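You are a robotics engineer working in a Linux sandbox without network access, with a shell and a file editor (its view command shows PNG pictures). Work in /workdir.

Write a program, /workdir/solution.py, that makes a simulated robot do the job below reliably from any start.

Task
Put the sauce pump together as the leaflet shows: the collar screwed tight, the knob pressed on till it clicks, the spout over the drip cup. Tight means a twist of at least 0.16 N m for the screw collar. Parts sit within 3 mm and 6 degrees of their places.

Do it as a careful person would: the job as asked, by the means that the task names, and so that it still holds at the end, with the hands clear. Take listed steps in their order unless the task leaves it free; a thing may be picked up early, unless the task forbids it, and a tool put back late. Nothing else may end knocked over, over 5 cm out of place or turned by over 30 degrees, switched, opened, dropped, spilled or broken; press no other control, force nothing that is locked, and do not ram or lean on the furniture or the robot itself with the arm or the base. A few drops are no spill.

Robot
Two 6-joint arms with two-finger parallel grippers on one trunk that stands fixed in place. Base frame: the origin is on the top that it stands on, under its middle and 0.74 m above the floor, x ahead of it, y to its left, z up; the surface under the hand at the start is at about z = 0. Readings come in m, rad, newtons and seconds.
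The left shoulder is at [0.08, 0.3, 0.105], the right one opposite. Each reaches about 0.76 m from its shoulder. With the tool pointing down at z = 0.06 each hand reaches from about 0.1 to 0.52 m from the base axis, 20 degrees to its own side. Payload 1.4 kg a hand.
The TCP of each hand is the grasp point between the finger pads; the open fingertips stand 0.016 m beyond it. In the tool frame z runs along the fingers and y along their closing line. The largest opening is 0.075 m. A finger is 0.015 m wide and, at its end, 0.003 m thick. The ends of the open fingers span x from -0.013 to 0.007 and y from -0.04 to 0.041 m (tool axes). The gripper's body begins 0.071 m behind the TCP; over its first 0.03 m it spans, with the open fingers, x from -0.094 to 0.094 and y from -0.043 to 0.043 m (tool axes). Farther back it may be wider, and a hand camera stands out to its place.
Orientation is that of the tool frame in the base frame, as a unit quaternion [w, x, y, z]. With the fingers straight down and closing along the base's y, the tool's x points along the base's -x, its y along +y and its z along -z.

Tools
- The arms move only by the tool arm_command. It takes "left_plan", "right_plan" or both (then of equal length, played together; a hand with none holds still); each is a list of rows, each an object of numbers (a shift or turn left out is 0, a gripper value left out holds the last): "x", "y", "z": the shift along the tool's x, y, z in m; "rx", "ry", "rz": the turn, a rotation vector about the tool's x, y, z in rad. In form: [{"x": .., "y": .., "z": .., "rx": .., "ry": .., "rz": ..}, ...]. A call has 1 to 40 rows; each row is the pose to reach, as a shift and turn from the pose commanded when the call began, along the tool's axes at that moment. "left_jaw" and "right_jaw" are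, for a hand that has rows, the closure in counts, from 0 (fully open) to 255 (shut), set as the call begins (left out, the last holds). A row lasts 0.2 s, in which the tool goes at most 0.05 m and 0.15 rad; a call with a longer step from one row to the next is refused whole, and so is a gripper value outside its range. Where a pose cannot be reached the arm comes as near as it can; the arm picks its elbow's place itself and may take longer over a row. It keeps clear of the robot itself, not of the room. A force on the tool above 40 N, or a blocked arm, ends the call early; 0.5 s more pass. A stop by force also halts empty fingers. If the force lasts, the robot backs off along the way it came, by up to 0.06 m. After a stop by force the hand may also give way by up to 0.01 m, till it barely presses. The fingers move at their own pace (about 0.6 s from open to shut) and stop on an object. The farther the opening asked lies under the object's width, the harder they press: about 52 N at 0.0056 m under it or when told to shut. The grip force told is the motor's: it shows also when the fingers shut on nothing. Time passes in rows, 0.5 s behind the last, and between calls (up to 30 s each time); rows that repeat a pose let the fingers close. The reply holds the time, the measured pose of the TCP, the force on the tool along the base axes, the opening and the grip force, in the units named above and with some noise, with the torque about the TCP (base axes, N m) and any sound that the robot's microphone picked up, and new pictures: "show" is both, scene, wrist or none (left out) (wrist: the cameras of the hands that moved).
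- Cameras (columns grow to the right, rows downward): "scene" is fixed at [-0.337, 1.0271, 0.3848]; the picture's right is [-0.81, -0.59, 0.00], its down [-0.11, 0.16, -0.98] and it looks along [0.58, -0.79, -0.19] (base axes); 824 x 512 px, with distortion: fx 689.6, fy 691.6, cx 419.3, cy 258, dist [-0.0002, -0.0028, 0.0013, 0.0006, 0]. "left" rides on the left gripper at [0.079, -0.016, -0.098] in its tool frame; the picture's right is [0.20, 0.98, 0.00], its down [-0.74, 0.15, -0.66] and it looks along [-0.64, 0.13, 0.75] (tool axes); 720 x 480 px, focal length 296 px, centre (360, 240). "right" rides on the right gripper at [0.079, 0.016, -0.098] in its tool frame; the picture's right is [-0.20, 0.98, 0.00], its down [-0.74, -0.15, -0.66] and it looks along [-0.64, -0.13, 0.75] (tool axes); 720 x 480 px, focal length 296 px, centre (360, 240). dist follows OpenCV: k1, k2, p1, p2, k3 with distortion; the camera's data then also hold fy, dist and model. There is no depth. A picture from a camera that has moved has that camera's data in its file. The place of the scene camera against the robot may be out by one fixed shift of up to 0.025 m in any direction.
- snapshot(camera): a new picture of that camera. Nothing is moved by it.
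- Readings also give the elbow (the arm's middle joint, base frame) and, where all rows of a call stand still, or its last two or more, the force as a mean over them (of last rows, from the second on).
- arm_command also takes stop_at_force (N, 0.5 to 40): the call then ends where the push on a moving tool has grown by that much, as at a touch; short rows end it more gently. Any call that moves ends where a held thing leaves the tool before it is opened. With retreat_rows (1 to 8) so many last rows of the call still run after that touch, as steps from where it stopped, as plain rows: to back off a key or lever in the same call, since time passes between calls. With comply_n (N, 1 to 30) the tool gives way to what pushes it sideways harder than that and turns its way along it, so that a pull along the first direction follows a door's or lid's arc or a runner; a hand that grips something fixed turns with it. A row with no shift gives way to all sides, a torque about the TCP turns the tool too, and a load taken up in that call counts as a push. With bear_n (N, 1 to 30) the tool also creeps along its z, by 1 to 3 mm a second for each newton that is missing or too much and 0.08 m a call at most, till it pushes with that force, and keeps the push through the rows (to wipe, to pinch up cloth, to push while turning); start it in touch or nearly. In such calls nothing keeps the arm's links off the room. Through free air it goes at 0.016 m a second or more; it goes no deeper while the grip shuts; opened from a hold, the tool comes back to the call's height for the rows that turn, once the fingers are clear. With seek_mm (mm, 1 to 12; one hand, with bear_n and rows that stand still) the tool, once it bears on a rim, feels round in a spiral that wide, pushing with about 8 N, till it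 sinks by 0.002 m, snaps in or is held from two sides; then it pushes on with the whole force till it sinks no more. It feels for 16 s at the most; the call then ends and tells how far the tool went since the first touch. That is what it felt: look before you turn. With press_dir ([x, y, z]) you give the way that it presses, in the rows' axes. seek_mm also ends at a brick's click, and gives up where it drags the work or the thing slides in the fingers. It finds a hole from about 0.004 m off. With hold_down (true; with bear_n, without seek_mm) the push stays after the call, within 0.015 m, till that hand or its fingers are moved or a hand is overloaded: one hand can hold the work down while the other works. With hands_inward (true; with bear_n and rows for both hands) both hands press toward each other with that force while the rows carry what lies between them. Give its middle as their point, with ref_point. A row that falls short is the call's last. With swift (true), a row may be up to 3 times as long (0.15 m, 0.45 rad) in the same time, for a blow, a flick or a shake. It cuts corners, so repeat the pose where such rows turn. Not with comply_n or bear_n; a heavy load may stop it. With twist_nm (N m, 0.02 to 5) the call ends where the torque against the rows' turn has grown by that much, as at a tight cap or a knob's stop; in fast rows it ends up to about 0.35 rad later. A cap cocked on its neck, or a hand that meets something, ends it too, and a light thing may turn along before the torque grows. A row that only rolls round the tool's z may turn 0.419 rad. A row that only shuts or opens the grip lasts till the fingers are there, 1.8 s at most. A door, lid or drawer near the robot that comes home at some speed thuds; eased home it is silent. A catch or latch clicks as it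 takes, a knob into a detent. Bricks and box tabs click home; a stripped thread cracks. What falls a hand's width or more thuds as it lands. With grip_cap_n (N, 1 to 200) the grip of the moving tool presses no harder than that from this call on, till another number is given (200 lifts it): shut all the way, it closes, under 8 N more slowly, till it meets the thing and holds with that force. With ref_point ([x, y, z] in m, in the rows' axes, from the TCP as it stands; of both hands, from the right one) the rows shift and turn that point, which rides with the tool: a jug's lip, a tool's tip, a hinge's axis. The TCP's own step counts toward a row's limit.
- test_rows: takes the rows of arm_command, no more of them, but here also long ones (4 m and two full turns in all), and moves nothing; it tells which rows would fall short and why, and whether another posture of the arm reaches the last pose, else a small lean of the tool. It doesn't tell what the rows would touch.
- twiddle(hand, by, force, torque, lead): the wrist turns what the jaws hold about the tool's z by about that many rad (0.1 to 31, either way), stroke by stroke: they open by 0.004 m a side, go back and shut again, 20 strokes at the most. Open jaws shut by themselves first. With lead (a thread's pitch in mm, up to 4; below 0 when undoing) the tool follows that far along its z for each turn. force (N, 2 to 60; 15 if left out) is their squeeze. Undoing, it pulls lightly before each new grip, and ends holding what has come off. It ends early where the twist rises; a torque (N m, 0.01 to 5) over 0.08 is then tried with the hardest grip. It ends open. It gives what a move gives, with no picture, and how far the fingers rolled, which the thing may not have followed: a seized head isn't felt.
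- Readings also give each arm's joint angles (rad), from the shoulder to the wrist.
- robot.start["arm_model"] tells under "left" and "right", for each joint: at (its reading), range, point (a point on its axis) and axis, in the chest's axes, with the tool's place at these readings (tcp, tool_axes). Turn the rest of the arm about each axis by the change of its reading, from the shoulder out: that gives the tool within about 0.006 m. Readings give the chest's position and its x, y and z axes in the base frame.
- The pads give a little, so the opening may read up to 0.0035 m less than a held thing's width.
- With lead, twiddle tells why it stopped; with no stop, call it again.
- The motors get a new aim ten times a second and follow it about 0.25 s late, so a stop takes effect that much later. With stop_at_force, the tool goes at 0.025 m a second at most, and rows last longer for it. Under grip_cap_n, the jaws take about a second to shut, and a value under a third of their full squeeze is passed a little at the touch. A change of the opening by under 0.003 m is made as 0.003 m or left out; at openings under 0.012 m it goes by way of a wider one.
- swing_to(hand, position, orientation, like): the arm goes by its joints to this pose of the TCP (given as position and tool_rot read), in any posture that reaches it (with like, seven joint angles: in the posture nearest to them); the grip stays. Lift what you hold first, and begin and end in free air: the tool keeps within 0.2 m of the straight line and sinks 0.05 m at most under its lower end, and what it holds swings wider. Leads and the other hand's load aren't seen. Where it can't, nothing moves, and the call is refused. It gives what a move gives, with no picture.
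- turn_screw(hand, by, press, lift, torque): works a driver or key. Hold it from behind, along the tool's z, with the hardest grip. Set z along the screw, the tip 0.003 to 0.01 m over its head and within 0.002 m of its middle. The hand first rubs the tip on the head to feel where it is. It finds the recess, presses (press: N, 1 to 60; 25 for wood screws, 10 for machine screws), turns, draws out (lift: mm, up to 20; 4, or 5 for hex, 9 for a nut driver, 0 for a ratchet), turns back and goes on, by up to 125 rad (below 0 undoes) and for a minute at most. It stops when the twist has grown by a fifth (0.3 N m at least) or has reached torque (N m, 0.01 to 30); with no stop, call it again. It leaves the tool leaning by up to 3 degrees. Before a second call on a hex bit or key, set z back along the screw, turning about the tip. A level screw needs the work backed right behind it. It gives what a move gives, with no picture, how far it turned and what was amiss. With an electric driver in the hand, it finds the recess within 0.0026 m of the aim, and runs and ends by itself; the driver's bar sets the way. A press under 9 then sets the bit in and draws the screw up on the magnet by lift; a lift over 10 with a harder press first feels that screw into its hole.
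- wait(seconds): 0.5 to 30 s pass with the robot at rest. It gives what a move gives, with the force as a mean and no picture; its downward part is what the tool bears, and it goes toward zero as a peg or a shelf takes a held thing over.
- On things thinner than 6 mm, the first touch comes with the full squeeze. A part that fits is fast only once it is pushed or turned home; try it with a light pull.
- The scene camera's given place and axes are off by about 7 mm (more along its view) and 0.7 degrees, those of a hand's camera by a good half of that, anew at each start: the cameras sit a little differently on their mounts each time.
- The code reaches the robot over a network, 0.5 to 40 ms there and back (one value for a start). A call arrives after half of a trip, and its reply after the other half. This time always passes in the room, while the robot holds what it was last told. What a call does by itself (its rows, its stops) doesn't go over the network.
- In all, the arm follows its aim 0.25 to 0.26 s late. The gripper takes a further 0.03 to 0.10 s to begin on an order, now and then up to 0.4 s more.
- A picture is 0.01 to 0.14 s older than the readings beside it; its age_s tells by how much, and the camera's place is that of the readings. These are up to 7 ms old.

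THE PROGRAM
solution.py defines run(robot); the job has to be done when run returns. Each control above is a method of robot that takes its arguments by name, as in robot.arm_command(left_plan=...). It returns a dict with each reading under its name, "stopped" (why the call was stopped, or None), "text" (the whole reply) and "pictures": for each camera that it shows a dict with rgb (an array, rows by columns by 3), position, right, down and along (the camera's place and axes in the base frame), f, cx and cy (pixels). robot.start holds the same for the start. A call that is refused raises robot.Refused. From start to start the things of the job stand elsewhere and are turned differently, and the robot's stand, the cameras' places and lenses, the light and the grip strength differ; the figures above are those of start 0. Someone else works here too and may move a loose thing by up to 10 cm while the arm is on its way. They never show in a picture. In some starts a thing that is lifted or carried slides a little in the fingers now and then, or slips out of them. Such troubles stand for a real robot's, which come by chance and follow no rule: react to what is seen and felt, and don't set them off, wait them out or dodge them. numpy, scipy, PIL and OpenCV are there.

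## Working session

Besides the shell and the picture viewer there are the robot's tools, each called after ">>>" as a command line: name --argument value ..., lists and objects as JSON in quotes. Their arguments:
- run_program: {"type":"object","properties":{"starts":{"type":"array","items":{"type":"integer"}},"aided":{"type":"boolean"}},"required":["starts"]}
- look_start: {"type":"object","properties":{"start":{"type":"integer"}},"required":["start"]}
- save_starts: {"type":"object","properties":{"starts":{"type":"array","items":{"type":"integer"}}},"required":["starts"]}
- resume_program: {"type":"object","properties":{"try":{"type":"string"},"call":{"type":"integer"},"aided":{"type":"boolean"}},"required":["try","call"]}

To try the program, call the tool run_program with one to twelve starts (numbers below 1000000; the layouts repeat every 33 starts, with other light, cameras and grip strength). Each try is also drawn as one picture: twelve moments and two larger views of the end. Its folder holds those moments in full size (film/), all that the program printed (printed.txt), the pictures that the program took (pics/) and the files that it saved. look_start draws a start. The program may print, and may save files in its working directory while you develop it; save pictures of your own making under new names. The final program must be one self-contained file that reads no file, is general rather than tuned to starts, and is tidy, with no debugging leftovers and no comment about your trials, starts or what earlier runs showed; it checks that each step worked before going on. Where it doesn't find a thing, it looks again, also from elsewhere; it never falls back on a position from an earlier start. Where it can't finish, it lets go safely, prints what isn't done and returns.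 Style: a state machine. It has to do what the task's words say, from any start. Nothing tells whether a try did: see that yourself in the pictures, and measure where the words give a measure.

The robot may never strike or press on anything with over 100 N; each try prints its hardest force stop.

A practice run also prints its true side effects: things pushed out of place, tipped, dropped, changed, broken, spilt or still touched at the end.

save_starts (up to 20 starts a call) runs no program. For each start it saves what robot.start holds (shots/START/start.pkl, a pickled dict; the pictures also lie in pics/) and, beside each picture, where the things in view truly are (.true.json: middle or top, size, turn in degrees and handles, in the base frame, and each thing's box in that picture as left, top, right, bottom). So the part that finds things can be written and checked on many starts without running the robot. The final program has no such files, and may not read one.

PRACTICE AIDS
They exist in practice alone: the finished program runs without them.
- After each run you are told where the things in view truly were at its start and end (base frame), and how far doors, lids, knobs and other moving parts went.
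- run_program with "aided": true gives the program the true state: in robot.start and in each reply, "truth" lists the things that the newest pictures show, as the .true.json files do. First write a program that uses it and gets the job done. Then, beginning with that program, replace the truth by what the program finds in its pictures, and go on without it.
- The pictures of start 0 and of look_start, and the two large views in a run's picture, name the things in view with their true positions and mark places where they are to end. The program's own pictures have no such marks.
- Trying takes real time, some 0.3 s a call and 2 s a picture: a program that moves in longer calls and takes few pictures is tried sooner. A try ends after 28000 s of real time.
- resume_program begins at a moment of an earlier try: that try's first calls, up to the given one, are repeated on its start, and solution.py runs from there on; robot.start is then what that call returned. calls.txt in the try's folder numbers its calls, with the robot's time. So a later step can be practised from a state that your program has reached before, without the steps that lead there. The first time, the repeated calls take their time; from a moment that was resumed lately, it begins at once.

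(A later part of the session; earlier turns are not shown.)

```bash
cd /workdir/dev; cat src/h_room.py; cat logs.py; cat t_fall.py
```

```text
# ---------------------------------------------------------------------------
# Room: what the arms must keep clear of, and routes between two postures.
# ---------------------------------------------------------------------------

MARGIN = 22 * MM
AROUND_THINGS = 0.17
FINGER_BALLS = np.array([(x, radius + aside, z, radius) for z, radius, aside, xs in (
    (14.7, 1.5, 0, (-6, 0, 5.8)), (8, 2, 0, (-8, -1, 5)), (0, 2.5, 0, (-13, -4, 5)), (-9, 3.5, 0, (-19, -7, 4)),
    (-20, 5.5, 0, (-27, -12, 3)), (-33, 8, 0, (-40, -20, 1)), (-48, 12, 1, (-58, -30, -2)), (-60, 11, 3, (-85,)))
    for x in xs]) * MM
PALM_BALLS = np.array([(x, y, -76, 14) for x in (-84, -57, -30, -3) for y in (-54, -18, 0, 18, 54)]
                      + [(-45, 0, -108, 40), (15, 0, -112, 16), (45, -8, -112, 14), (82, -16, -112, 21)]) * MM
LINK_BALLS = [(link, np.array([x, 0, z]) * MM, radius * MM) for link, x, z, radius in (
    (0, 2, -76, 50), (0, 15, -10, 52), (1, 20, 48, 45), (1, 20, 125, 40), (1, 20, 190, 45), (1, 20, 264, 52),
    (2, 70, 310, 50), (2, 135, 324, 38), (2, 200, 324, 38), (2, 265, 324, 48), (3, 339, 360, 46), (4, 355, 324, 44))]


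def outward(arm, point):
    return np.arctan2(*(point - arm.chain.root)[1::-1])


def ring_posture(arm, bearing, radius, height, tilt, roll=0.0, lean=0.0):
    """A posture round the arm's own foot; angles are in degrees and mirrored for the right arm."""
    bearing, roll, lean = arm.chain.sign * DEG * np.array([bearing, roll, lean])
    rotation = tool_rotation(bearing, tilt * DEG) @ about(EX, lean) @ about(EZ, roll)
    place = arm.chain.root * [1, 1, 0] + [radius * np.cos(bearing), radius * np.sin(bearing), height]
    return arm.joints_for(pose(place, rotation))


def apart(a, a_radii, b, b_radii, least=-1.0):
    """The clearance between sets of balls, as far as they are over some size."""
    a, a_radii, b, b_radii = (a[:, a_radii > least], a_radii[a_radii > least],
                              b[:, b_radii > least], b_radii[b_radii > least])
    squares = (a ** 2).sum(2)[..., None] + (b ** 2).sum(2)[:, None] - 2 * a @ np.swapaxes(b, 1, 2)
    return (np.sqrt(np.abs(squares)) - a_radii[:, None] - b_radii).min((1, 2))


@functools.lru_cache(maxsize=None)
def load_balls(shape):
    balls = np.r_[np.c_[shape.points, np.abs(shape.radii)], np.pad(np.concatenate(shape.hulls), ((0, 0), (0, 1)))]
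    balls = balls[np.argsort(-np.linalg.norm(balls[:, :3] - shape.middle, axis=1) - balls[:, 3])]
    return balls[np.unique(np.floor(balls[:, :3] / (shape.reach / 2.5)), axis=0, return_index=True)[1]]


class Room:
    """Walls are not seen: the arms keep to where the robot stands and where things of the job are."""

    def __init__(self, belief):
        self.belief = belief
        self.ground = [(x, y) for x in (-0.25, 0.5) for y in (-0.41, 0.41)]
        for arm in belief.arms.values():
            centres, radii = self.balls(arm, arm.joints()[None], arm.opening)
            for centre, radius in zip(centres[0], radii):
                self.widen(centre, radius)

    def widen(self, centre, radius):
        points = np.r_[self.ground, centre[:2] + radius * about(EZ, np.arange(8) * np.pi / 4)[:, :2, 0]]
        hull = ConvexHull(points)
        self.ground, self.fence = points[hull.vertices], hull.equations

    def open_up(self):
        for body in self.belief.known():
            if body.name != "leaflet":
                self.widen(moved(body.world(), body.shape.middle[None])[0], AROUND_THINGS)

    @staticmethod
    def hand_balls(arm, opening):
        fingers = FINGER_BALLS + [0, opening / 2, 0, 0]
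        return np.r_[fingers, fingers * [1, -1, 1, 1], PALM_BALLS * [1, arm.chain.sign, 1, 1]]

    def balls(self, arm, q, opening, load=None):
        """The balls that make up an arm in some postures: its links, its hand and its load."""
        links, hand = [arm.foot() @ link for link in arm.chain.links(q)], self.hand_balls(arm, opening)
        if load is not None:
            balls = load_balls(load.shape)
            hand = np.r_[hand, np.c_[moved(load.pose, balls[:, :3]), balls[:, 3]]]
        centres = [moved(links[link], (arm.chain.root + centre)[None]) for link, centre, _ in LINK_BALLS]
        return (np.concatenate(centres + [moved(links[-1] @ arm.chain.tool, hand[:, :3])], axis=1),
                np.r_[[radius for _, _, radius in LINK_BALLS], hand[:, 3]])

    @staticmethod
    def gap(centres, radii, shape, place):
        """The clearance between a shape and each set of balls, as far as it is under 40 mm."""
        local = moved(inverse(place), centres.reshape(-1, 3)).reshape(centres.shape)
        gaps = np.maximum(shape.low - local, local - shape.high).max(2) - radii
        rows, columns = np.nonzero(gaps < 0.04)
        for first in range(0, len(rows), 8000):
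            some = rows[first:first + 8000], columns[first:first + 8000]
            gaps[some] = np.maximum(gaps[some], shape.distance(local[some]) - radii[some[1]])
        return gaps.min(1)

    def clearances(self, arm, q, opening, load=None, near=(), without=(), alone=False):
        """For each posture, the clearance from the table and the near things, and that from all else."""
        if len(q) > 600:
            return np.concatenate([self.clearances(arm, q[k:k + 600], opening, load, near, without, alone)
                                   for k in range(0, len(q), 600)], axis=1)
        all_centres, all_radii = self.balls(arm, q, opening, load)
        centres, radii, hand = all_centres[:, 5:], all_radii[5:], slice(len(LINK_BALLS), None)
        close = (centres[..., 2] - radii).min(1)
        far = np.minimum(MARGIN - ((centres[..., :2] @ self.fence[:, :2].T + self.fence[:, 2]).max(2) + radii).max(1),
                         self.gap(centres, radii, TRUNK, np.eye(4)))
        for body in self.belief.known():
            if not body.rests_on(arm) and body not in without:
                gaps = self.gap(centres, radii, body.shape, body.world())
                close, far = (np.minimum(close, gaps), far) if body in near else (close, np.minimum(far, gaps))
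        far = np.minimum(far, apart(all_centres[:, hand], all_radii[hand], all_centres[:, :5], all_radii[:5] - 2 * MM))
        other = self.belief.other(arm)
        others, other_radii = self.balls(other, other.joints()[None], other.opening, self.belief.held(other))
        some = slice(2 if alone else None)
        return np.array([close, np.minimum(far, apart(centres, radii, others[:, some], other_radii[some], 5 * MM))])

    def raised(self, arm, q):
        """Postures above this one, leant outward or drawn in as far as the height needs."""
        tool, high = arm.tool_at(q), ring_posture(arm, 0, 0.25, 0.28, 30)
        way = about(EZ, outward(arm, tool[:3, 3]))
        tools = np.array([pose(tool[:3, 3] + way @ [-back, 0, up], turn(-lean * DEG * way[:, 1]) @ tool[:3, :3])
                          for up, lean in ((0.025, 0), (0.03, 8), (0.06, 0), (0.06, 15), (0.1, 10), (0.1, 25),
                                           (0.15, 20), (0.15, 35), (0.2, 40)) for back in (-0.06, 0, 0.05, 0.12)])
        blends = [q + part * (high - q) * [0, 1, 1, 1, 1, 0] for part in (0.3, 0.6, 1)]
        postures = np.r_[q[None], arm.joints_for(tools), blends]
        return postures[np.r_[True, arm.ease(postures[1:]) > 0.03]]

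    def routes(self, arm, goal, opening):
        """Ways to a posture, each as the postures to pass; the short and clear ones come first."""
        start, load = arm.joints(), self.belief.held(arm)
        ends = np.array([start, goal])
        end_places, end_gaps = arm.tool_at(ends)[:, :3, 3], self.clearances(arm, ends, opening, load).min(0)

        def lack(a, b):
            count = int(np.max(np.abs(b - a) @ [0.4, 0.4, 0.4, 0.25, 0.2, 0.12]) / 0.025) + 3
            q = (a[:, None] + np.linspace(0, 1, count)[:, None] * (b - a)[:, None]).reshape(-1, 6)
            away = np.linalg.norm(arm.tool_at(q)[:, None, :3, 3] - end_places, axis=2)
            need = np.minimum((end_gaps - MM + 0.3 * away).min(1), MARGIN)
            return (need - self.clearances(arm, q, opening, load).min(0)).reshape(len(a), -1).max(1).clip(0)

        def length(a, b):
            return np.linalg.norm((b - a) * [1, 1, 1, 0.6, 0.6, 0.3], axis=-1)

        if not lack(ends[:1], ends[1:])[0]:
            yield [goal]
        stops = []
        for end in ends:
            postures = self.raised(arm, end)
            stops.append((postures, lack(np.tile(end, (len(postures), 1)), postures)))
        (firsts, first_lack), (lasts, last_lack) = stops
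        i, j = np.indices((len(firsts), len(lasts))).reshape(2, -1)
        lacks = np.maximum(first_lack[i], last_lack[j])
        lengths = 1.2 * (length(start, firsts[i]) + length(lasts[j], goal)) + length(firsts[i], lasts[j])
        order, fair = np.argsort(lengths + 300 * lacks), []
        for some in (order[:20], order[20:100], order[100:500:5]):
            if len(some):
                lacks[some] = np.maximum(lacks[some], lack(firsts[i[some]], lasts[j[some]]))
                yield from ([firsts[i[k]], lasts[j[k]], goal] for k in some[lacks[some] == 0][:4])
                fair += [k for k in some if 0 < lacks[k] < 0.5 * MARGIN]
        yield from ([firsts[i[k]], lasts[j[k]], goal] for k in sorted(fair, key=lambda k: lacks[k])[:4])


import pickle,glob,json,os,sys,time
from sol import *
np.set_printoptions(precision=2,suppress=True,linewidth=170)
cv2.setNumThreads(1)
def read(run):
    f=open(f'/workdir/runs/{run}/log.pkl','rb');out=[]
    while True:
        try: out.append(pickle.load(f))
        except EOFError: return out
def rgb(path): return cv2.imread(path)[...,::-1].copy()
def tpose(t):
    return upright(t['centre'][0],t['centre'][1],t['foot_top_z'][0],t['yaw']*DEG)
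def load(run):
    """belief, pictures, truth"""
    L=read(run);st=L[0][2];B=Belief(st);files=sorted(f for f in glob.glob(f'/workdir/runs/{run}/pics/*.png'))
    files=[f for f in files if not os.path.basename(f).startswith('000')]
    P=[];T={};k=0
    for name,kw,r in L:
        for t in r.get('truth') or []: T.setdefault(t['name'].split()[-1],t)
        if 'left_position' in r:
            for a in B.arms.values(): a.read(r)
        if name=='snapshot':
            s=kw['camera'];d=dict(r['pictures'][s]);assert files[k].endswith(s+'.png'),files[k];d['rgb']=rgb(files[k]);k+=1
            P.append(Picture(d,B.arms[s]))
    return B,P,T
def draw(im,pic,camera,body,col=(0,255,0),scale=1,screens=(),origin=(0,0)):
    e=Edges(pic,camera,body.shape,body.world(),list(screens),2.5/scale*2)
    for x,y in (e.pixels+.5-origin)*scale: cv2.circle(im,(int(x*4-2),int(y*4-2)),3,col,-1,cv2.LINE_AA,2)
def bright(pic):
    im=pic.rgb[...,::-1].copy();return cv2.convertScaleAbs(im,alpha=140/np.median(im[:150]))
def truth_pose(name,T):
    t=T[name];c=np.array(t['centre']);yaw=t['yaw']*DEG;z=t['foot_top_z'][0]
    if name=='spout':
        if t['tilt']<10:
            p=tpose(t)@pose([0,.0295,0]);p[2,3]=z+.002 if z>.003 else z;return p
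    if name=='ball': return pose(c-.008*EZ)
    if name=='spring' and t['tilt']>45:
        return None
    return tpose(t)
def fitted():
    return {**pickle.load(open('/workdir/dev/fit2_a.pkl','rb')),**pickle.load(open('/workdir/dev/fit2_b.pkl','rb'))}
def crop(pic,camera,body,size,scale,over=True,screens=()):
    c=pic.project(moved(inverse(camera)@body.world(),body.shape.middle[None]))[0];o=np.clip(c-size/2,0,pic.size-size).astype(int)
    im=cv2.resize(bright(pic)[o[1]:o[1]+size,o[0]:o[0]+size],None,fx=scale,fy=scale,interpolation=cv2.INTER_CUBIC)
    if over: draw(im,pic,camera,body,scale=scale,origin=o,screens=screens)
    return im
class Run:
    """saved looks of a run"""
    def __init__(s,run):
        s.dir=f'/workdir/runs/{run}';s.L=read(os.path.basename(s.dir));s.looks={};f=open(s.dir+'/looks.pkl','rb')
        while True:
            try: x=pickle.load(f);s.looks[x[0]]=x
            except EOFError: break
        st=dict(s.L[0][2]);s.B=Belief(st)
        F=sorted(glob.glob(s.dir+'/pics/*.png'),key=lambda p:int(os.path.basename(p).split('_')[0]))[3:];s.F=dict(zip([k for k,x in enumerate(s.L) if x[0]=='snapshot'],F))
    def at(s,n,after=False):
        _,side,wanted,before,aft=s.looks[n];B=s.B;cov,err,bodies,arms=aft if after else before
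        B.restore((before[0].astype(float),err,[(B.bodies.get(c) or B.arms.get(c),p) for c,p in bodies]))
        for a,x in zip(B.arms.values(),arms): a.reading,a.opening,a.aim,a.sag,a.sides=x
        d=dict(s.L[n][2]['pictures'][side],rgb=rgb(s.F[n]))
        return B,Picture(d,B.arms[side]),wanted
    def truth(s,n): return {t['name'].split()[-1]:t for t in s.L[n][2].get('truth') or []}
    def show(s,n,name=None,size=240,scale=2,over=True,after=True,gain=1.,gamma=1.):
        B,pic,w=s.at(n,after);arm=pic.arm;cam=arm.camera_at(arm.joints());b=B.bodies[name or w[0]]
        im=crop(pic,cam,b,size,scale,False);im=np.uint8(255*np.clip(im/255*gain,0,1)**gamma)
        c=pic.project(moved(inverse(cam)@b.world(),b.shape.middle[None]))[0];o=np.clip(c-size/2,0,pic.size-size).astype(int)
        if over:
            for x in B.known():
                if x.name!='leaflet': draw(im,pic,cam,x,(0,255,0) if x is b else (0,200,255),scale,B.screens(pic,arm.world(),x),o)
        cv2.putText(im,str(n),(4,16),0,.55,(255,255,255),1);return im
def grid(ims,cols,path='/tmp/v/a.jpg'):
    ims=ims+[ims[0]*0]*(-len(ims)%cols);cv2.imwrite(path,np.vstack([np.hstack(ims[k:k+cols]) for k in range(0,len(ims),cols)]),[1,88])
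def states(run):
    f=open(f'/workdir/runs/{run}/states.pkl','rb');out=[]
    while True:
        try: out.append(pickle.load(f))
        except EOFError: return out
def survey_pics(R,upto):
    ns=[n for n in sorted(R.looks) if n<=upto];P=[R.at(n,True)[1] for n in ns];return ns,P
def restore(B,st):
    _,err,bodies,arms=st['B'];B.restore((st['cov'],err,[(B.bodies.get(c) or B.arms.get(c),p) for c,p in bodies]))
    for a,x in zip(B.arms.values(),arms): a.reading,a.opening,a.aim,a.sag,a.sides=x
def relook(R,n,verbose=True):
    B,pic,w=R.at(n);H=Hands.__new__(Hands);H.belief=B;H.driver=type('D',(),{'picture':lambda s,a:pic})();H.wariness=WARINESS
    fit=B.fit
    def f(p,b,l=None):
        x=fit(p,b,l)
        if verbose and x.count: print('   ',b.name,'q %.2f n %.0f'%(x.quality,x.count),x.good,x.step*1e3)
        return x
    B.fit=f;fits=H.look(pic.arm,*[B.bodies[x] for x in w]);del B.fit;return B,pic,fits
from t_plan import *
rng=np.random.default_rng(1)
for s in map(int,sys.argv[1:]):
    B,R,P=setup(s);out=[];t=time.time()
    if not B.bodies['base'].known(): continue
    for st in STEPS:
        b=B.bodies[st.name]
        if b.known() and len(b.kind.rests)>1 and (st.name!='spout' or B.bodies['holder'].known()):
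            at=b.world()[:2,3]
            for k in range(50):
                p=upright(*(at+rng.normal(size=2)*.05),0,rng.uniform(0,6.3))@b.kind.rests[rng.integers(1,len(b.kind.rests))]
                pts=moved(p,b.shape.points[::10])
                if min(o.shape.distance(moved(inverse(o.world()),pts)).min() for o in B.known() if o is not b)>.005: break
            B.put(b,None,p,spread(1,1));pl=sorted(P.plans(st),key=lambda p:p.cost)
            if pl:
                p=pl[0];tilt=np.arctan2(-p.grip[2,0],-p.grip[2,2])/DEG
                out.append('%s %s%.1f/%d%s'%(st.name[:3],p.arm.side[0],p.cost,tilt,'*' if p.relay is not None else ''))
            else: out.append(st.name[:3]+' NONE')
        B.put(b,B.bodies[st.carrier],st.seat,spread(1,1))
    print(s,'%ds'%(time.time()-t),' '.join(out),flush=True)
```

```bash
cd /workdir/dev; cat ed.py; cat t_plan.py; sed -n 1,200p src/d_picture.py | grep -n "def cover" -A16; grep -n "def tool_rotation" -A8 src/a_geometry.py; grep -n "def \|^class " src/b_shape.py; cat devrun.py 2>/dev/null | head -120; cat mk.py
```

```text
def edit(name,*pairs):
    """(old,new) or ((from,upto),new)"""
    p=f'/workdir/dev/src/{name}.py';s=open(p).read()
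    for a,b in pairs:
        if isinstance(a,tuple):
            i=s.index(a[0]);j=s.index(a[1],i) if a[1] else len(s);s=s[:i]+b+s[j:]
        else:
            assert s.count(a)==1,(name,a,s.count(a));s=s.replace(a,b)
    open(p,'w').write(s)
from logs import *
A=pickle.load(open('layouts.pkl','rb'))
def setup(s):
    T=A[s];B=Belief(pickle.load(open(f'/workdir/shots/{s}/start.pkl','rb')))
    for n,b in B.bodies.items():
        if n in T:
            p=truth_pose(n,T)
            if p is None: p=upright(*T[n]['centre'][:2],0,T[n]['yaw']*DEG)@b.kind.rests[1]
            B.put(b,None,p,spread(1,1))
    R=Room(B);R.open_up();return B,R,Planner(B,R)
if __name__=='__main__':
  for s in map(int,sys.argv[1:]):
    B,R,P=setup(s);out=[];t=time.time()
    if not B.bodies['base'].known(): continue
    for st in STEPS:
        b=B.bodies[st.name]
        if b.known() and (st.name!='spout' or B.bodies['holder'].known()):
            pl=sorted(P.plans(st),key=lambda p:p.cost)
            if pl:
                p=pl[0];tilt=np.arctan2(-p.grip[2,0],-p.grip[2,2])/DEG
                out.append('%s %s%.1f/%d%s'%(st.name[:3],p.arm.side[0],p.cost,tilt,'*' if p.relay is not None else ''))
            else: out.append(st.name[:3]+' NONE')
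        B.put(b,B.bodies[st.carrier],st.seat,spread(1,1))
        if st.rest:
            pl=sorted(P.fastenings(st),key=lambda p:p.cost)
            if pl: p=pl[0];out.append('[%s%.1f/%d]'%(p.arm.side[0],p.cost,np.arctan2(-p.grip[2,0],-p.grip[2,2])/DEG))
            else: out.append('[NONE]')
    print(s,'%ds'%(time.time()-t),' '.join(out),flush=True)
34:    def cover(self, camera, placed_shapes):
35-        """The pixels that some shapes take up."""
36-        mask = np.zeros(self.rgb.shape[:2], np.uint8)
37-        for shape, place in placed_shapes:
38-            for hull in shape.hulls:
39-                local = moved(inverse(camera) @ place, hull)
40-                if (local[:, 2] > 0.01).any():
41-                    pixels = self.project(np.maximum(local, [-9, -9, 0.01]))
42-                    cv2.fillConvexPoly(mask, cv2.convexHull(np.rint(pixels).astype(np.int32)), 1)
43-        return mask
44-
45-    @functools.cached_property
46-    def hand(self):
47-        """Where the camera sees its own hand."""
48-        mask = self.cover(self.arm.true_mount(), self.arm.pieces(self.opening))
49-        return cv2.dilate(mask, np.ones((7, 7), np.uint8)) + cv2.erode(mask, np.ones((7, 7), np.uint8))
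50-
110:def tool_rotation(heading, tilt):
111-    """The tool pointing down, leant by tilt toward heading, with level fingers."""
112-    return about(EZ, heading) @ about(EY, -np.asarray(tilt)) @ TOOL_DOWN
113-
114-
115-class Chain:
116-    """One arm, described in the posture with the upper arm up and the rest level."""
117-
118-    def __init__(self, side):
7:class Shape:
10:    def __init__(self):
13:    def solid(self, corners, sign=1):
20:    def edge(self, points, tangents, radius=0.0, slack=0.6, facing=np.zeros(3)):
30:    def line(self, a, b, radius=0.0, trim=1.0, slack=0.6, facing=np.zeros(3)):
38:    def loop(self, width, length, z, x=0.0, y=0.0, corner=0.0, blunt=0.0, up=1, sign=1, slack=0.6):
52:    def box(self, width, length, low, high, x=0.0, y=0.0, sign=1, corner=0.0, blunt=(0.0, 0.0), edges="low high side"):
68:    def cylinder(self, radius, low, high, x=0.0, y=0.0, **options):
71:    def pipe(self, path, radius):
80:    def done(self):
93:    def outline(self, eye):
103:    def material(self, points, eye):
113:    def distance(self, points):
STOP=None
def run(robot):
    t=_time.process_time();job=None
    try: job=_job(robot);job.run()
    except Exception: _tb.print_exc(file=_df);_df.flush();_said.append('CRASH '+_tb.format_exc()[-200:])
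    _b.print(' | '.join(k for k,_ in itertools.groupby(_said))[-700:],'(cpu %.0f s, %d MB, %d calls)'%(_time.process_time()-t,_rs.getrusage(0).ru_maxrss//1024,job.driver.robot.n))
import glob,sys
src=''.join(open(f).read() for f in sorted(glob.glob('/workdir/dev/src/*.py'))).rstrip()+'\n'
open('/workdir/dev/sol.py','w').write(src)
if len(sys.argv)>1:
    if sys.argv[1]=='final': src=''.join(l for l in src.splitlines(True) if not l.rstrip().endswith('# dbg'))
    tail='' if sys.argv[1]=='final' else "\n\nexec(open('/workdir/dev/hooks.py').read())\n"+''.join(open(f'/workdir/dev/{n}.py').read() for n in sys.argv[2:])
    open('/workdir/solution.py','w').write(src+tail)
```

```bash
cd /workdir/dev; cat src/g_driver.py
```

```text
# ---------------------------------------------------------------------------
# Driver: turns true joint angles into the robot's rows.
# ---------------------------------------------------------------------------

STIFFNESS = np.array([380.0, 380.0, 380.0, 10.0, 10.0, 10.0])
LATE_ROWS = np.array([0, 0, 0, 0.6, 0.6, 0.6])
FRICTION = np.array([0.8, 2.8, 1.8, 9.0, 8.0, 9.0]) * 1e-3
WIDEST = 0.075
AIM_RANGE = JOINT_LOW + 0.002, JOINT_HIGH - 0.002


class Trouble(Exception):
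    """A step cannot go on as planned."""


class NoWay(Trouble):
    """There is no clear way to a posture; nothing has moved."""


class Stopped(Trouble):
    """The robot has ended a motion early."""


class Driver:
    def __init__(self, robot, belief):
        self.robot, self.belief, self.reply, self.heard = robot, belief, robot.start, ""

    def call(self, arm, name, **arguments):
        before = arm.reading
        try:
            self.reply = getattr(self.robot, name)(**arguments)
        except self.robot.Refused as refusal:
            raise Trouble(f"refused: {refusal}") from None
        for each in self.belief.arms.values():
            each.read(self.reply)
        travel = np.abs(arm.reading - before).max()
        self.belief.stirred(arm, travel, 0.9 * np.exp(-travel / 0.3))
        return self.reply

    @staticmethod
    def rows(arm, aims):
        """Rows through some aims; a turn that passes half a circle goes on without a jump."""
        here, steps = arm.chain.forward(arm.aim), [np.zeros(6)]
        for tool in arm.chain.forward(np.array(aims)):
            steps.append(step_between(here, tool))
            if np.linalg.norm(steps[-1][3:] - steps[-2][3:]) > np.pi:
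                steps[-1][3:] -= 2 * np.pi * unit(steps[-1][3:])
        return [dict(zip(("x", "y", "z", "rx", "ry", "rz"), map(float, step))) for step in steps[1:]]

    def play(self, arm, aims, opening=None, **options):
        """One row for each aim. Raises Stopped where the robot stops or falls short."""
        if opening is not None:
            options[f"{arm.side}_jaw"] = int(round(255 * np.clip(1 - opening / WIDEST, 0, 1)))
        aims = np.clip(aims, *AIM_RANGE)
        while len(aims):
            turns = np.abs(aims[:40] - arm.aim) @ [1, 0, 0, 1, 1, 1]
            count = max(np.cumprod(turns < 3.0).sum(), 1)
            some, aims = aims[:count], aims[count:]
            reply = self.call(arm, "arm_command", **{f"{arm.side}_plan": self.rows(arm, some)}, **options)
            self.heard += str(reply.get("heard") or "")
            arm.aim = some[-1]
            if reply["stopped"] or "out of reach" in reply["text"]:
                arm.aim, arm.aim_known, arm.sides = arm.reading, False, np.zeros(6)
                raise Stopped(reply["stopped"] or "out of reach")

    @staticmethod
    def paced(arm, corners, pace):
        """Aims from the present one through some corners, starting and ending gently."""
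        corners = np.array([arm.aim, *corners])
        fine = np.concatenate([corners[:1]] + [np.linspace(a, b, 13)[1:] for a, b in zip(corners, corners[1:])])
        tools = arm.chain.forward(fine)
        shifts = np.linalg.norm(np.diff(tools[:, :3, 3], axis=0), axis=1) / 0.042
        turns = np.linalg.norm(turn_vector(np.swapaxes(tools[:-1, :3, :3], 1, 2) @ tools[1:, :3, :3]), axis=1) / 0.13
        way = np.r_[0, np.cumsum(np.maximum(shifts, turns) / pace + 1e-9)]
        speeds = np.ones(int(way[-1] + 1.9))
        speeds[0] = speeds[-1] = 0.55
        marks = np.cumsum(speeds) * way[-1] / speeds.sum()
        return list(np.array([np.interp(marks, way, column) for column in fine.T]).T)

    @staticmethod
    def aims(arm, postures, wrench=np.zeros(6)):
        """Aims that bring the joints through some postures and bear a wrench, and the ways they last turn."""
        if not np.isfinite(postures).all():
            raise Trouble("out of reach")
        aims, sides, here = [], arm.sides, arm.joints()
        for q in postures:
            turning = np.abs(q - here) > 2e-3
            sides, here = np.where(turning, np.sign(q - here), sides), np.where(turning, q, here)
            torques = arm.chain.twists(q).T @ wrench
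            aims.append(q - arm.joints() + arm.reading + arm.sag + sides * FRICTION + torques / STIFFNESS)
        return aims, sides

    def follow(self, arm, postures, pace=1.0, wrench=None, pause=False, **options):
        """Go through some postures: in free air, where the sag is learnt anew, or else with a wrench.

        With pause, the arm comes to rest before the small step to the last posture.
        """
        aims, arm.sides = self.aims(arm, postures, np.zeros(6) if wrench is None else wrench)
        path = self.paced(arm, aims[:-1], pace) + [aims[-2]] * 2 + [(aims[-2] + aims[-1]) / 2] if pause else \
            self.paced(arm, aims, pace)
        path = np.array([arm.aim] + path + [aims[-1]] * 3)
        if pace < 0.5:
            path += LATE_ROWS * np.gradient(path, axis=0)
        self.play(arm, path[1:], **options)
        if wrench is None:
            arm.sag = arm.aim - arm.reading - arm.sides * FRICTION

    def force(self, arm):
        return np.array(self.reply.get(f"{arm.side}_mean force", self.reply[f"{arm.side}_wrist_force"]))

    def twist(self, arm):
        return self.reply[f"{arm.side}_ft_torque"][2]

    def stay(self, arm, count, **options):
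        self.play(arm, [arm.aim] * count, **options)

    def pin(self, arm):
        """In free air, make sure that the robot aims where this program thinks it does."""
        if not arm.aim_known:
            tool = arm.chain.forward(arm.aim)
            x, y, z, w = map(float, Rotation.from_matrix(tool[:3, :3]).as_quat())
            with contextlib.suppress(Trouble):
                reply = self.call(arm, "swing_to", hand=arm.side, position=tool[:3, 3].tolist(),
                                  orientation=[w, x, y, z])
                arm.aim_known = not reply["stopped"]

    def allows(self, arm, postures):
        """Whether the robot itself would go through these postures."""
        aims = np.clip(self.paced(arm, self.aims(arm, postures)[0], 2.0), *AIM_RANGE)
        rows = self.rows(arm, aims[::-1][::len(aims) // 40 + 1][::-1])
        try:
            return "fall short" not in self.robot.test_rows(**{f"{arm.side}_plan": rows})["text"]
        except self.robot.Refused:
            return False

    def picture(self, arm):
        return Picture(self.robot.snapshot(camera=arm.side)["pictures"][arm.side], arm)
```

```bash
cd /workdir/dev; cat hooks.py; sed -n 1,118p src/b_shape.py | sed -n 52,118p
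```

```text
import pickle as _pk, time as _time, traceback as _tb, resource as _rs
np.set_printoptions(precision=2,suppress=True,linewidth=170)
cv2.setNumThreads(1)
def _strip(r):
    r=dict(r);r['pictures']={k:{a:b for a,b in p.items() if a!='rgb'} for k,p in r.get('pictures',{}).items()};return r
class Recorder:
    def __init__(s,robot):
        s._r=robot;s.start=robot.start;s.Refused=robot.Refused;s.f=open('log.pkl','wb');s.n=0;s.truth={};s._put('start',{},robot.start)
    def _put(s,name,k,r):
        _pk.dump((name,k,_strip(r)),s.f);s.f.flush()
        for t in r.get('truth') or []: s.truth[t['name'].split()[-1]]=t
    def __getattr__(s,name):
        def f(**k):
            r=getattr(s._r,name)(**k);s.n+=1;s._put(name,k,r);return r
        return f
import builtins as _b
_df=open('dbg.txt','w');_said=[]
def print(*a,**k):
    k.pop('file',None);_b.print(*a,**k,file=_df);_df.flush()
    t=k.get('sep',' ').join(map(str,a))
    if t.startswith(('Trouble','Not done','The pump')) or 'no longer' in t: _said.append(t.replace("Trouble in ","").replace(" with the","").replace("'",""))
import os as _os
def _state(B):
    cov,err,bodies=B.saved()
    return (cov.astype(np.float32),err,[(getattr(c,'name',None) or getattr(c,'side',None),p) for c,p in bodies],
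            [(a.reading,a.opening,a.aim,a.sag,a.sides) for a in B.arms.values()])
def _job(robot):
    rec=Recorder(robot);lf=open('looks.pkl','wb');sf=open('states.pkl','wb');old=None
    if _os.path.exists('/workdir/dev/resume.txt'):
        run,call=open('/workdir/dev/resume.txt').read().split();f=open(f'/workdir/runs/{run}/states.pkl','rb')
        while old is None or old['n']!=int(call): old=_pk.load(f)
        first=_pk.load(open(f'/workdir/runs/{run}/log.pkl','rb'))[2];now=robot.start
        for p in first['pictures'].values(): p['rgb']=np.zeros((480,720,3),np.uint8)
        rec.start=first;rec.f.seek(0);rec.f.truncate();rec._put('start',{},first)
    job=Job(rec);H=job.hands;B=job.belief;look=H.look;choose=job.choose
    def _look(arm,*wanted):
        before=_state(B);fits=look(arm,*wanted);after=_state(B)
        _pk.dump((rec.n,arm.side,[w.name for w in wanted],before,(None,)+after[1:]),lf);lf.flush();return fits
    H.look=_look
    def _choose():
        _pk.dump(dict(n=rec.n,B=_state(B),cov=B.covariance,steps=len(job.steps),ground=job.room.ground,fence=job.room.fence,lie=[b.may_lie for b in B.bodies.values()],
                      j={k:getattr(job,k) for k in ('placed','surveys','tries','fastenings','faults')}),sf);sf.flush();return choose()
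    _choose.__name__='choose';job.choose=_choose
    if old:
        _,err,bodies,arms=old['B'];B.restore((old['cov'],err,[(B.bodies.get(c) or B.arms.get(c),p) for c,p in bodies]))
        for a,x in zip(B.arms.values(),arms): a.reading,a.opening,a.aim,a.sag,a.sides=x;a.aim_known=True
        for b,x in zip(B.bodies.values(),old['lie']): b.may_lie=x
        job.steps=list(STEPS[-old['steps']:]);job.room.ground,job.room.fence=old['ground'],old['fence'];job.__dict__.update(old['j'])
        job.begin=job.resume;B.bodies['collar'].fast=len(job.steps)<4;B.bodies['knob'].fast=len(job.steps)<2
    return job
    def box(self, width, length, low, high, x=0.0, y=0.0, sign=1, corner=0.0, blunt=(0.0, 0.0), edges="low high side"):
        """An upright box or, with sign -1, a hole. Its upright edges and its two ends may be rounded."""
        half, corners = np.array([width / 2 - corner, length / 2 - corner, 0]), []
        ways = about(EZ, np.arange(16) * np.pi / 8)[:, :, 0]
        for name, z, up, round_off in (("low", low, -1, blunt[0]), ("high", high, 1, blunt[1])):
            rims = [corner * ways + (z - up * round_off) * EZ, (corner - round_off) * ways + z * EZ] if sign > 0 else [
                1.02 * corner * ways + z * EZ]
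            corners += [rim + half * (i, j, 0) + (x, y, 0) for rim in rims for i in (-1, 1) for j in (-1, 1)]
            if name in edges:
                self.loop(width, length, z, x, y, corner, round_off, up, sign, 0.6 + round_off * (sign < 0))
        self.solid(np.concatenate(corners), sign)
        ways = np.array([(i, j, 0) for i in (-1, 1) for j in (-1, 1)] if half.any() else [(0, 0, 0)])
        for way in ways if "side" in edges else ():
            foot = half * way + (x, y, 0)
            self.line(foot + (low + blunt[0]) * EZ, foot + (high - blunt[1]) * EZ, corner, 0.5, facing=way * corner)

    def cylinder(self, radius, low, high, x=0.0, y=0.0, **options):
        self.box(2 * radius, 2 * radius, low, high, x, y, corner=radius, **options)

    def pipe(self, path, radius):
        """A round pipe along a path in the plane x = 0."""
        path = np.array(path, float)
        angle = np.arange(8) * np.pi / 4
        for a, b in zip(path, path[1:]):
            ring = 0.95 * radius * (np.outer(np.cos(angle), EX) + np.outer(np.sin(angle), np.cross(unit(b - a), EX)))
            self.solid(np.r_[a + ring, b + ring])
            self.line(a, b, radius=radius, trim=0.0, slack=1.5)

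    def done(self):
        self.planes = np.concatenate([planes for planes, _ in self._solids])
        self.firsts = np.cumsum([0] + [len(planes) for planes, _ in self._solids[:-1]])
        self.signs = np.array([sign for _, sign in self._solids])
        table = np.concatenate(self._edges) if self._edges else np.zeros((0, 12))
        self.points, self.tangents, self.facings = table[:, :3], table[:, 3:6], table[:, 6:9]
        self.radii, self.slacks, self.runs = table[:, 9:].T
        corners = np.concatenate(self.hulls)
        self.low, self.high = corners.min(0), corners.max(0)
        self.middle = (self.low + self.high) / 2
        self.reach = np.linalg.norm(corners - self.middle, axis=1).max()
        return self

    def outline(self, eye):
        """The edge points as seen from eye, in the shape's frame, and which of them are there."""
        sight, radii = eye - self.points, self.radii[:, None]
        sight -= (sight * self.tangents).sum(1, keepdims=True) * self.tangents
        distance = np.linalg.norm(sight, axis=1, keepdims=True) + 1e-9
        lean = np.clip(np.abs(radii) / distance, 0, 1)
        aside = np.cross(self.tangents, sight / distance) * np.sqrt(1 - lean ** 2)
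        normals = np.sign(radii) * aside + lean * sight / distance
        return self.points + np.abs(radii) * normals, ((normals - 0.707 * self.facings) * self.facings).sum(1) >= 0

    def material(self, points, eye):
        """How much material lies between each point and the eye."""
        way = eye - points
        rate = way @ self.planes[:, :3].T
        rate[rate == 0] = 1e-12
        cross = -(points @ self.planes[:, :3].T + self.planes[:, 3]) / rate
        enter = np.maximum.reduceat(np.where(rate < 0, cross, 0), self.firsts, axis=1).clip(0, 1)
        leave = np.minimum.reduceat(np.where(rate > 0, cross, 1), self.firsts, axis=1).clip(0, 1)
        return np.maximum(leave - enter, 0) @ self.signs * np.linalg.norm(way, axis=1)

    def distance(self, points):
        """A lower bound of each point's distance from the shape, its holes taken as filled."""
        each = np.maximum.reduceat(points @ self.planes[:, :3].T + self.planes[:, 3], self.firsts, axis=1)
        return each[:, self.signs > 0].min(1)
```

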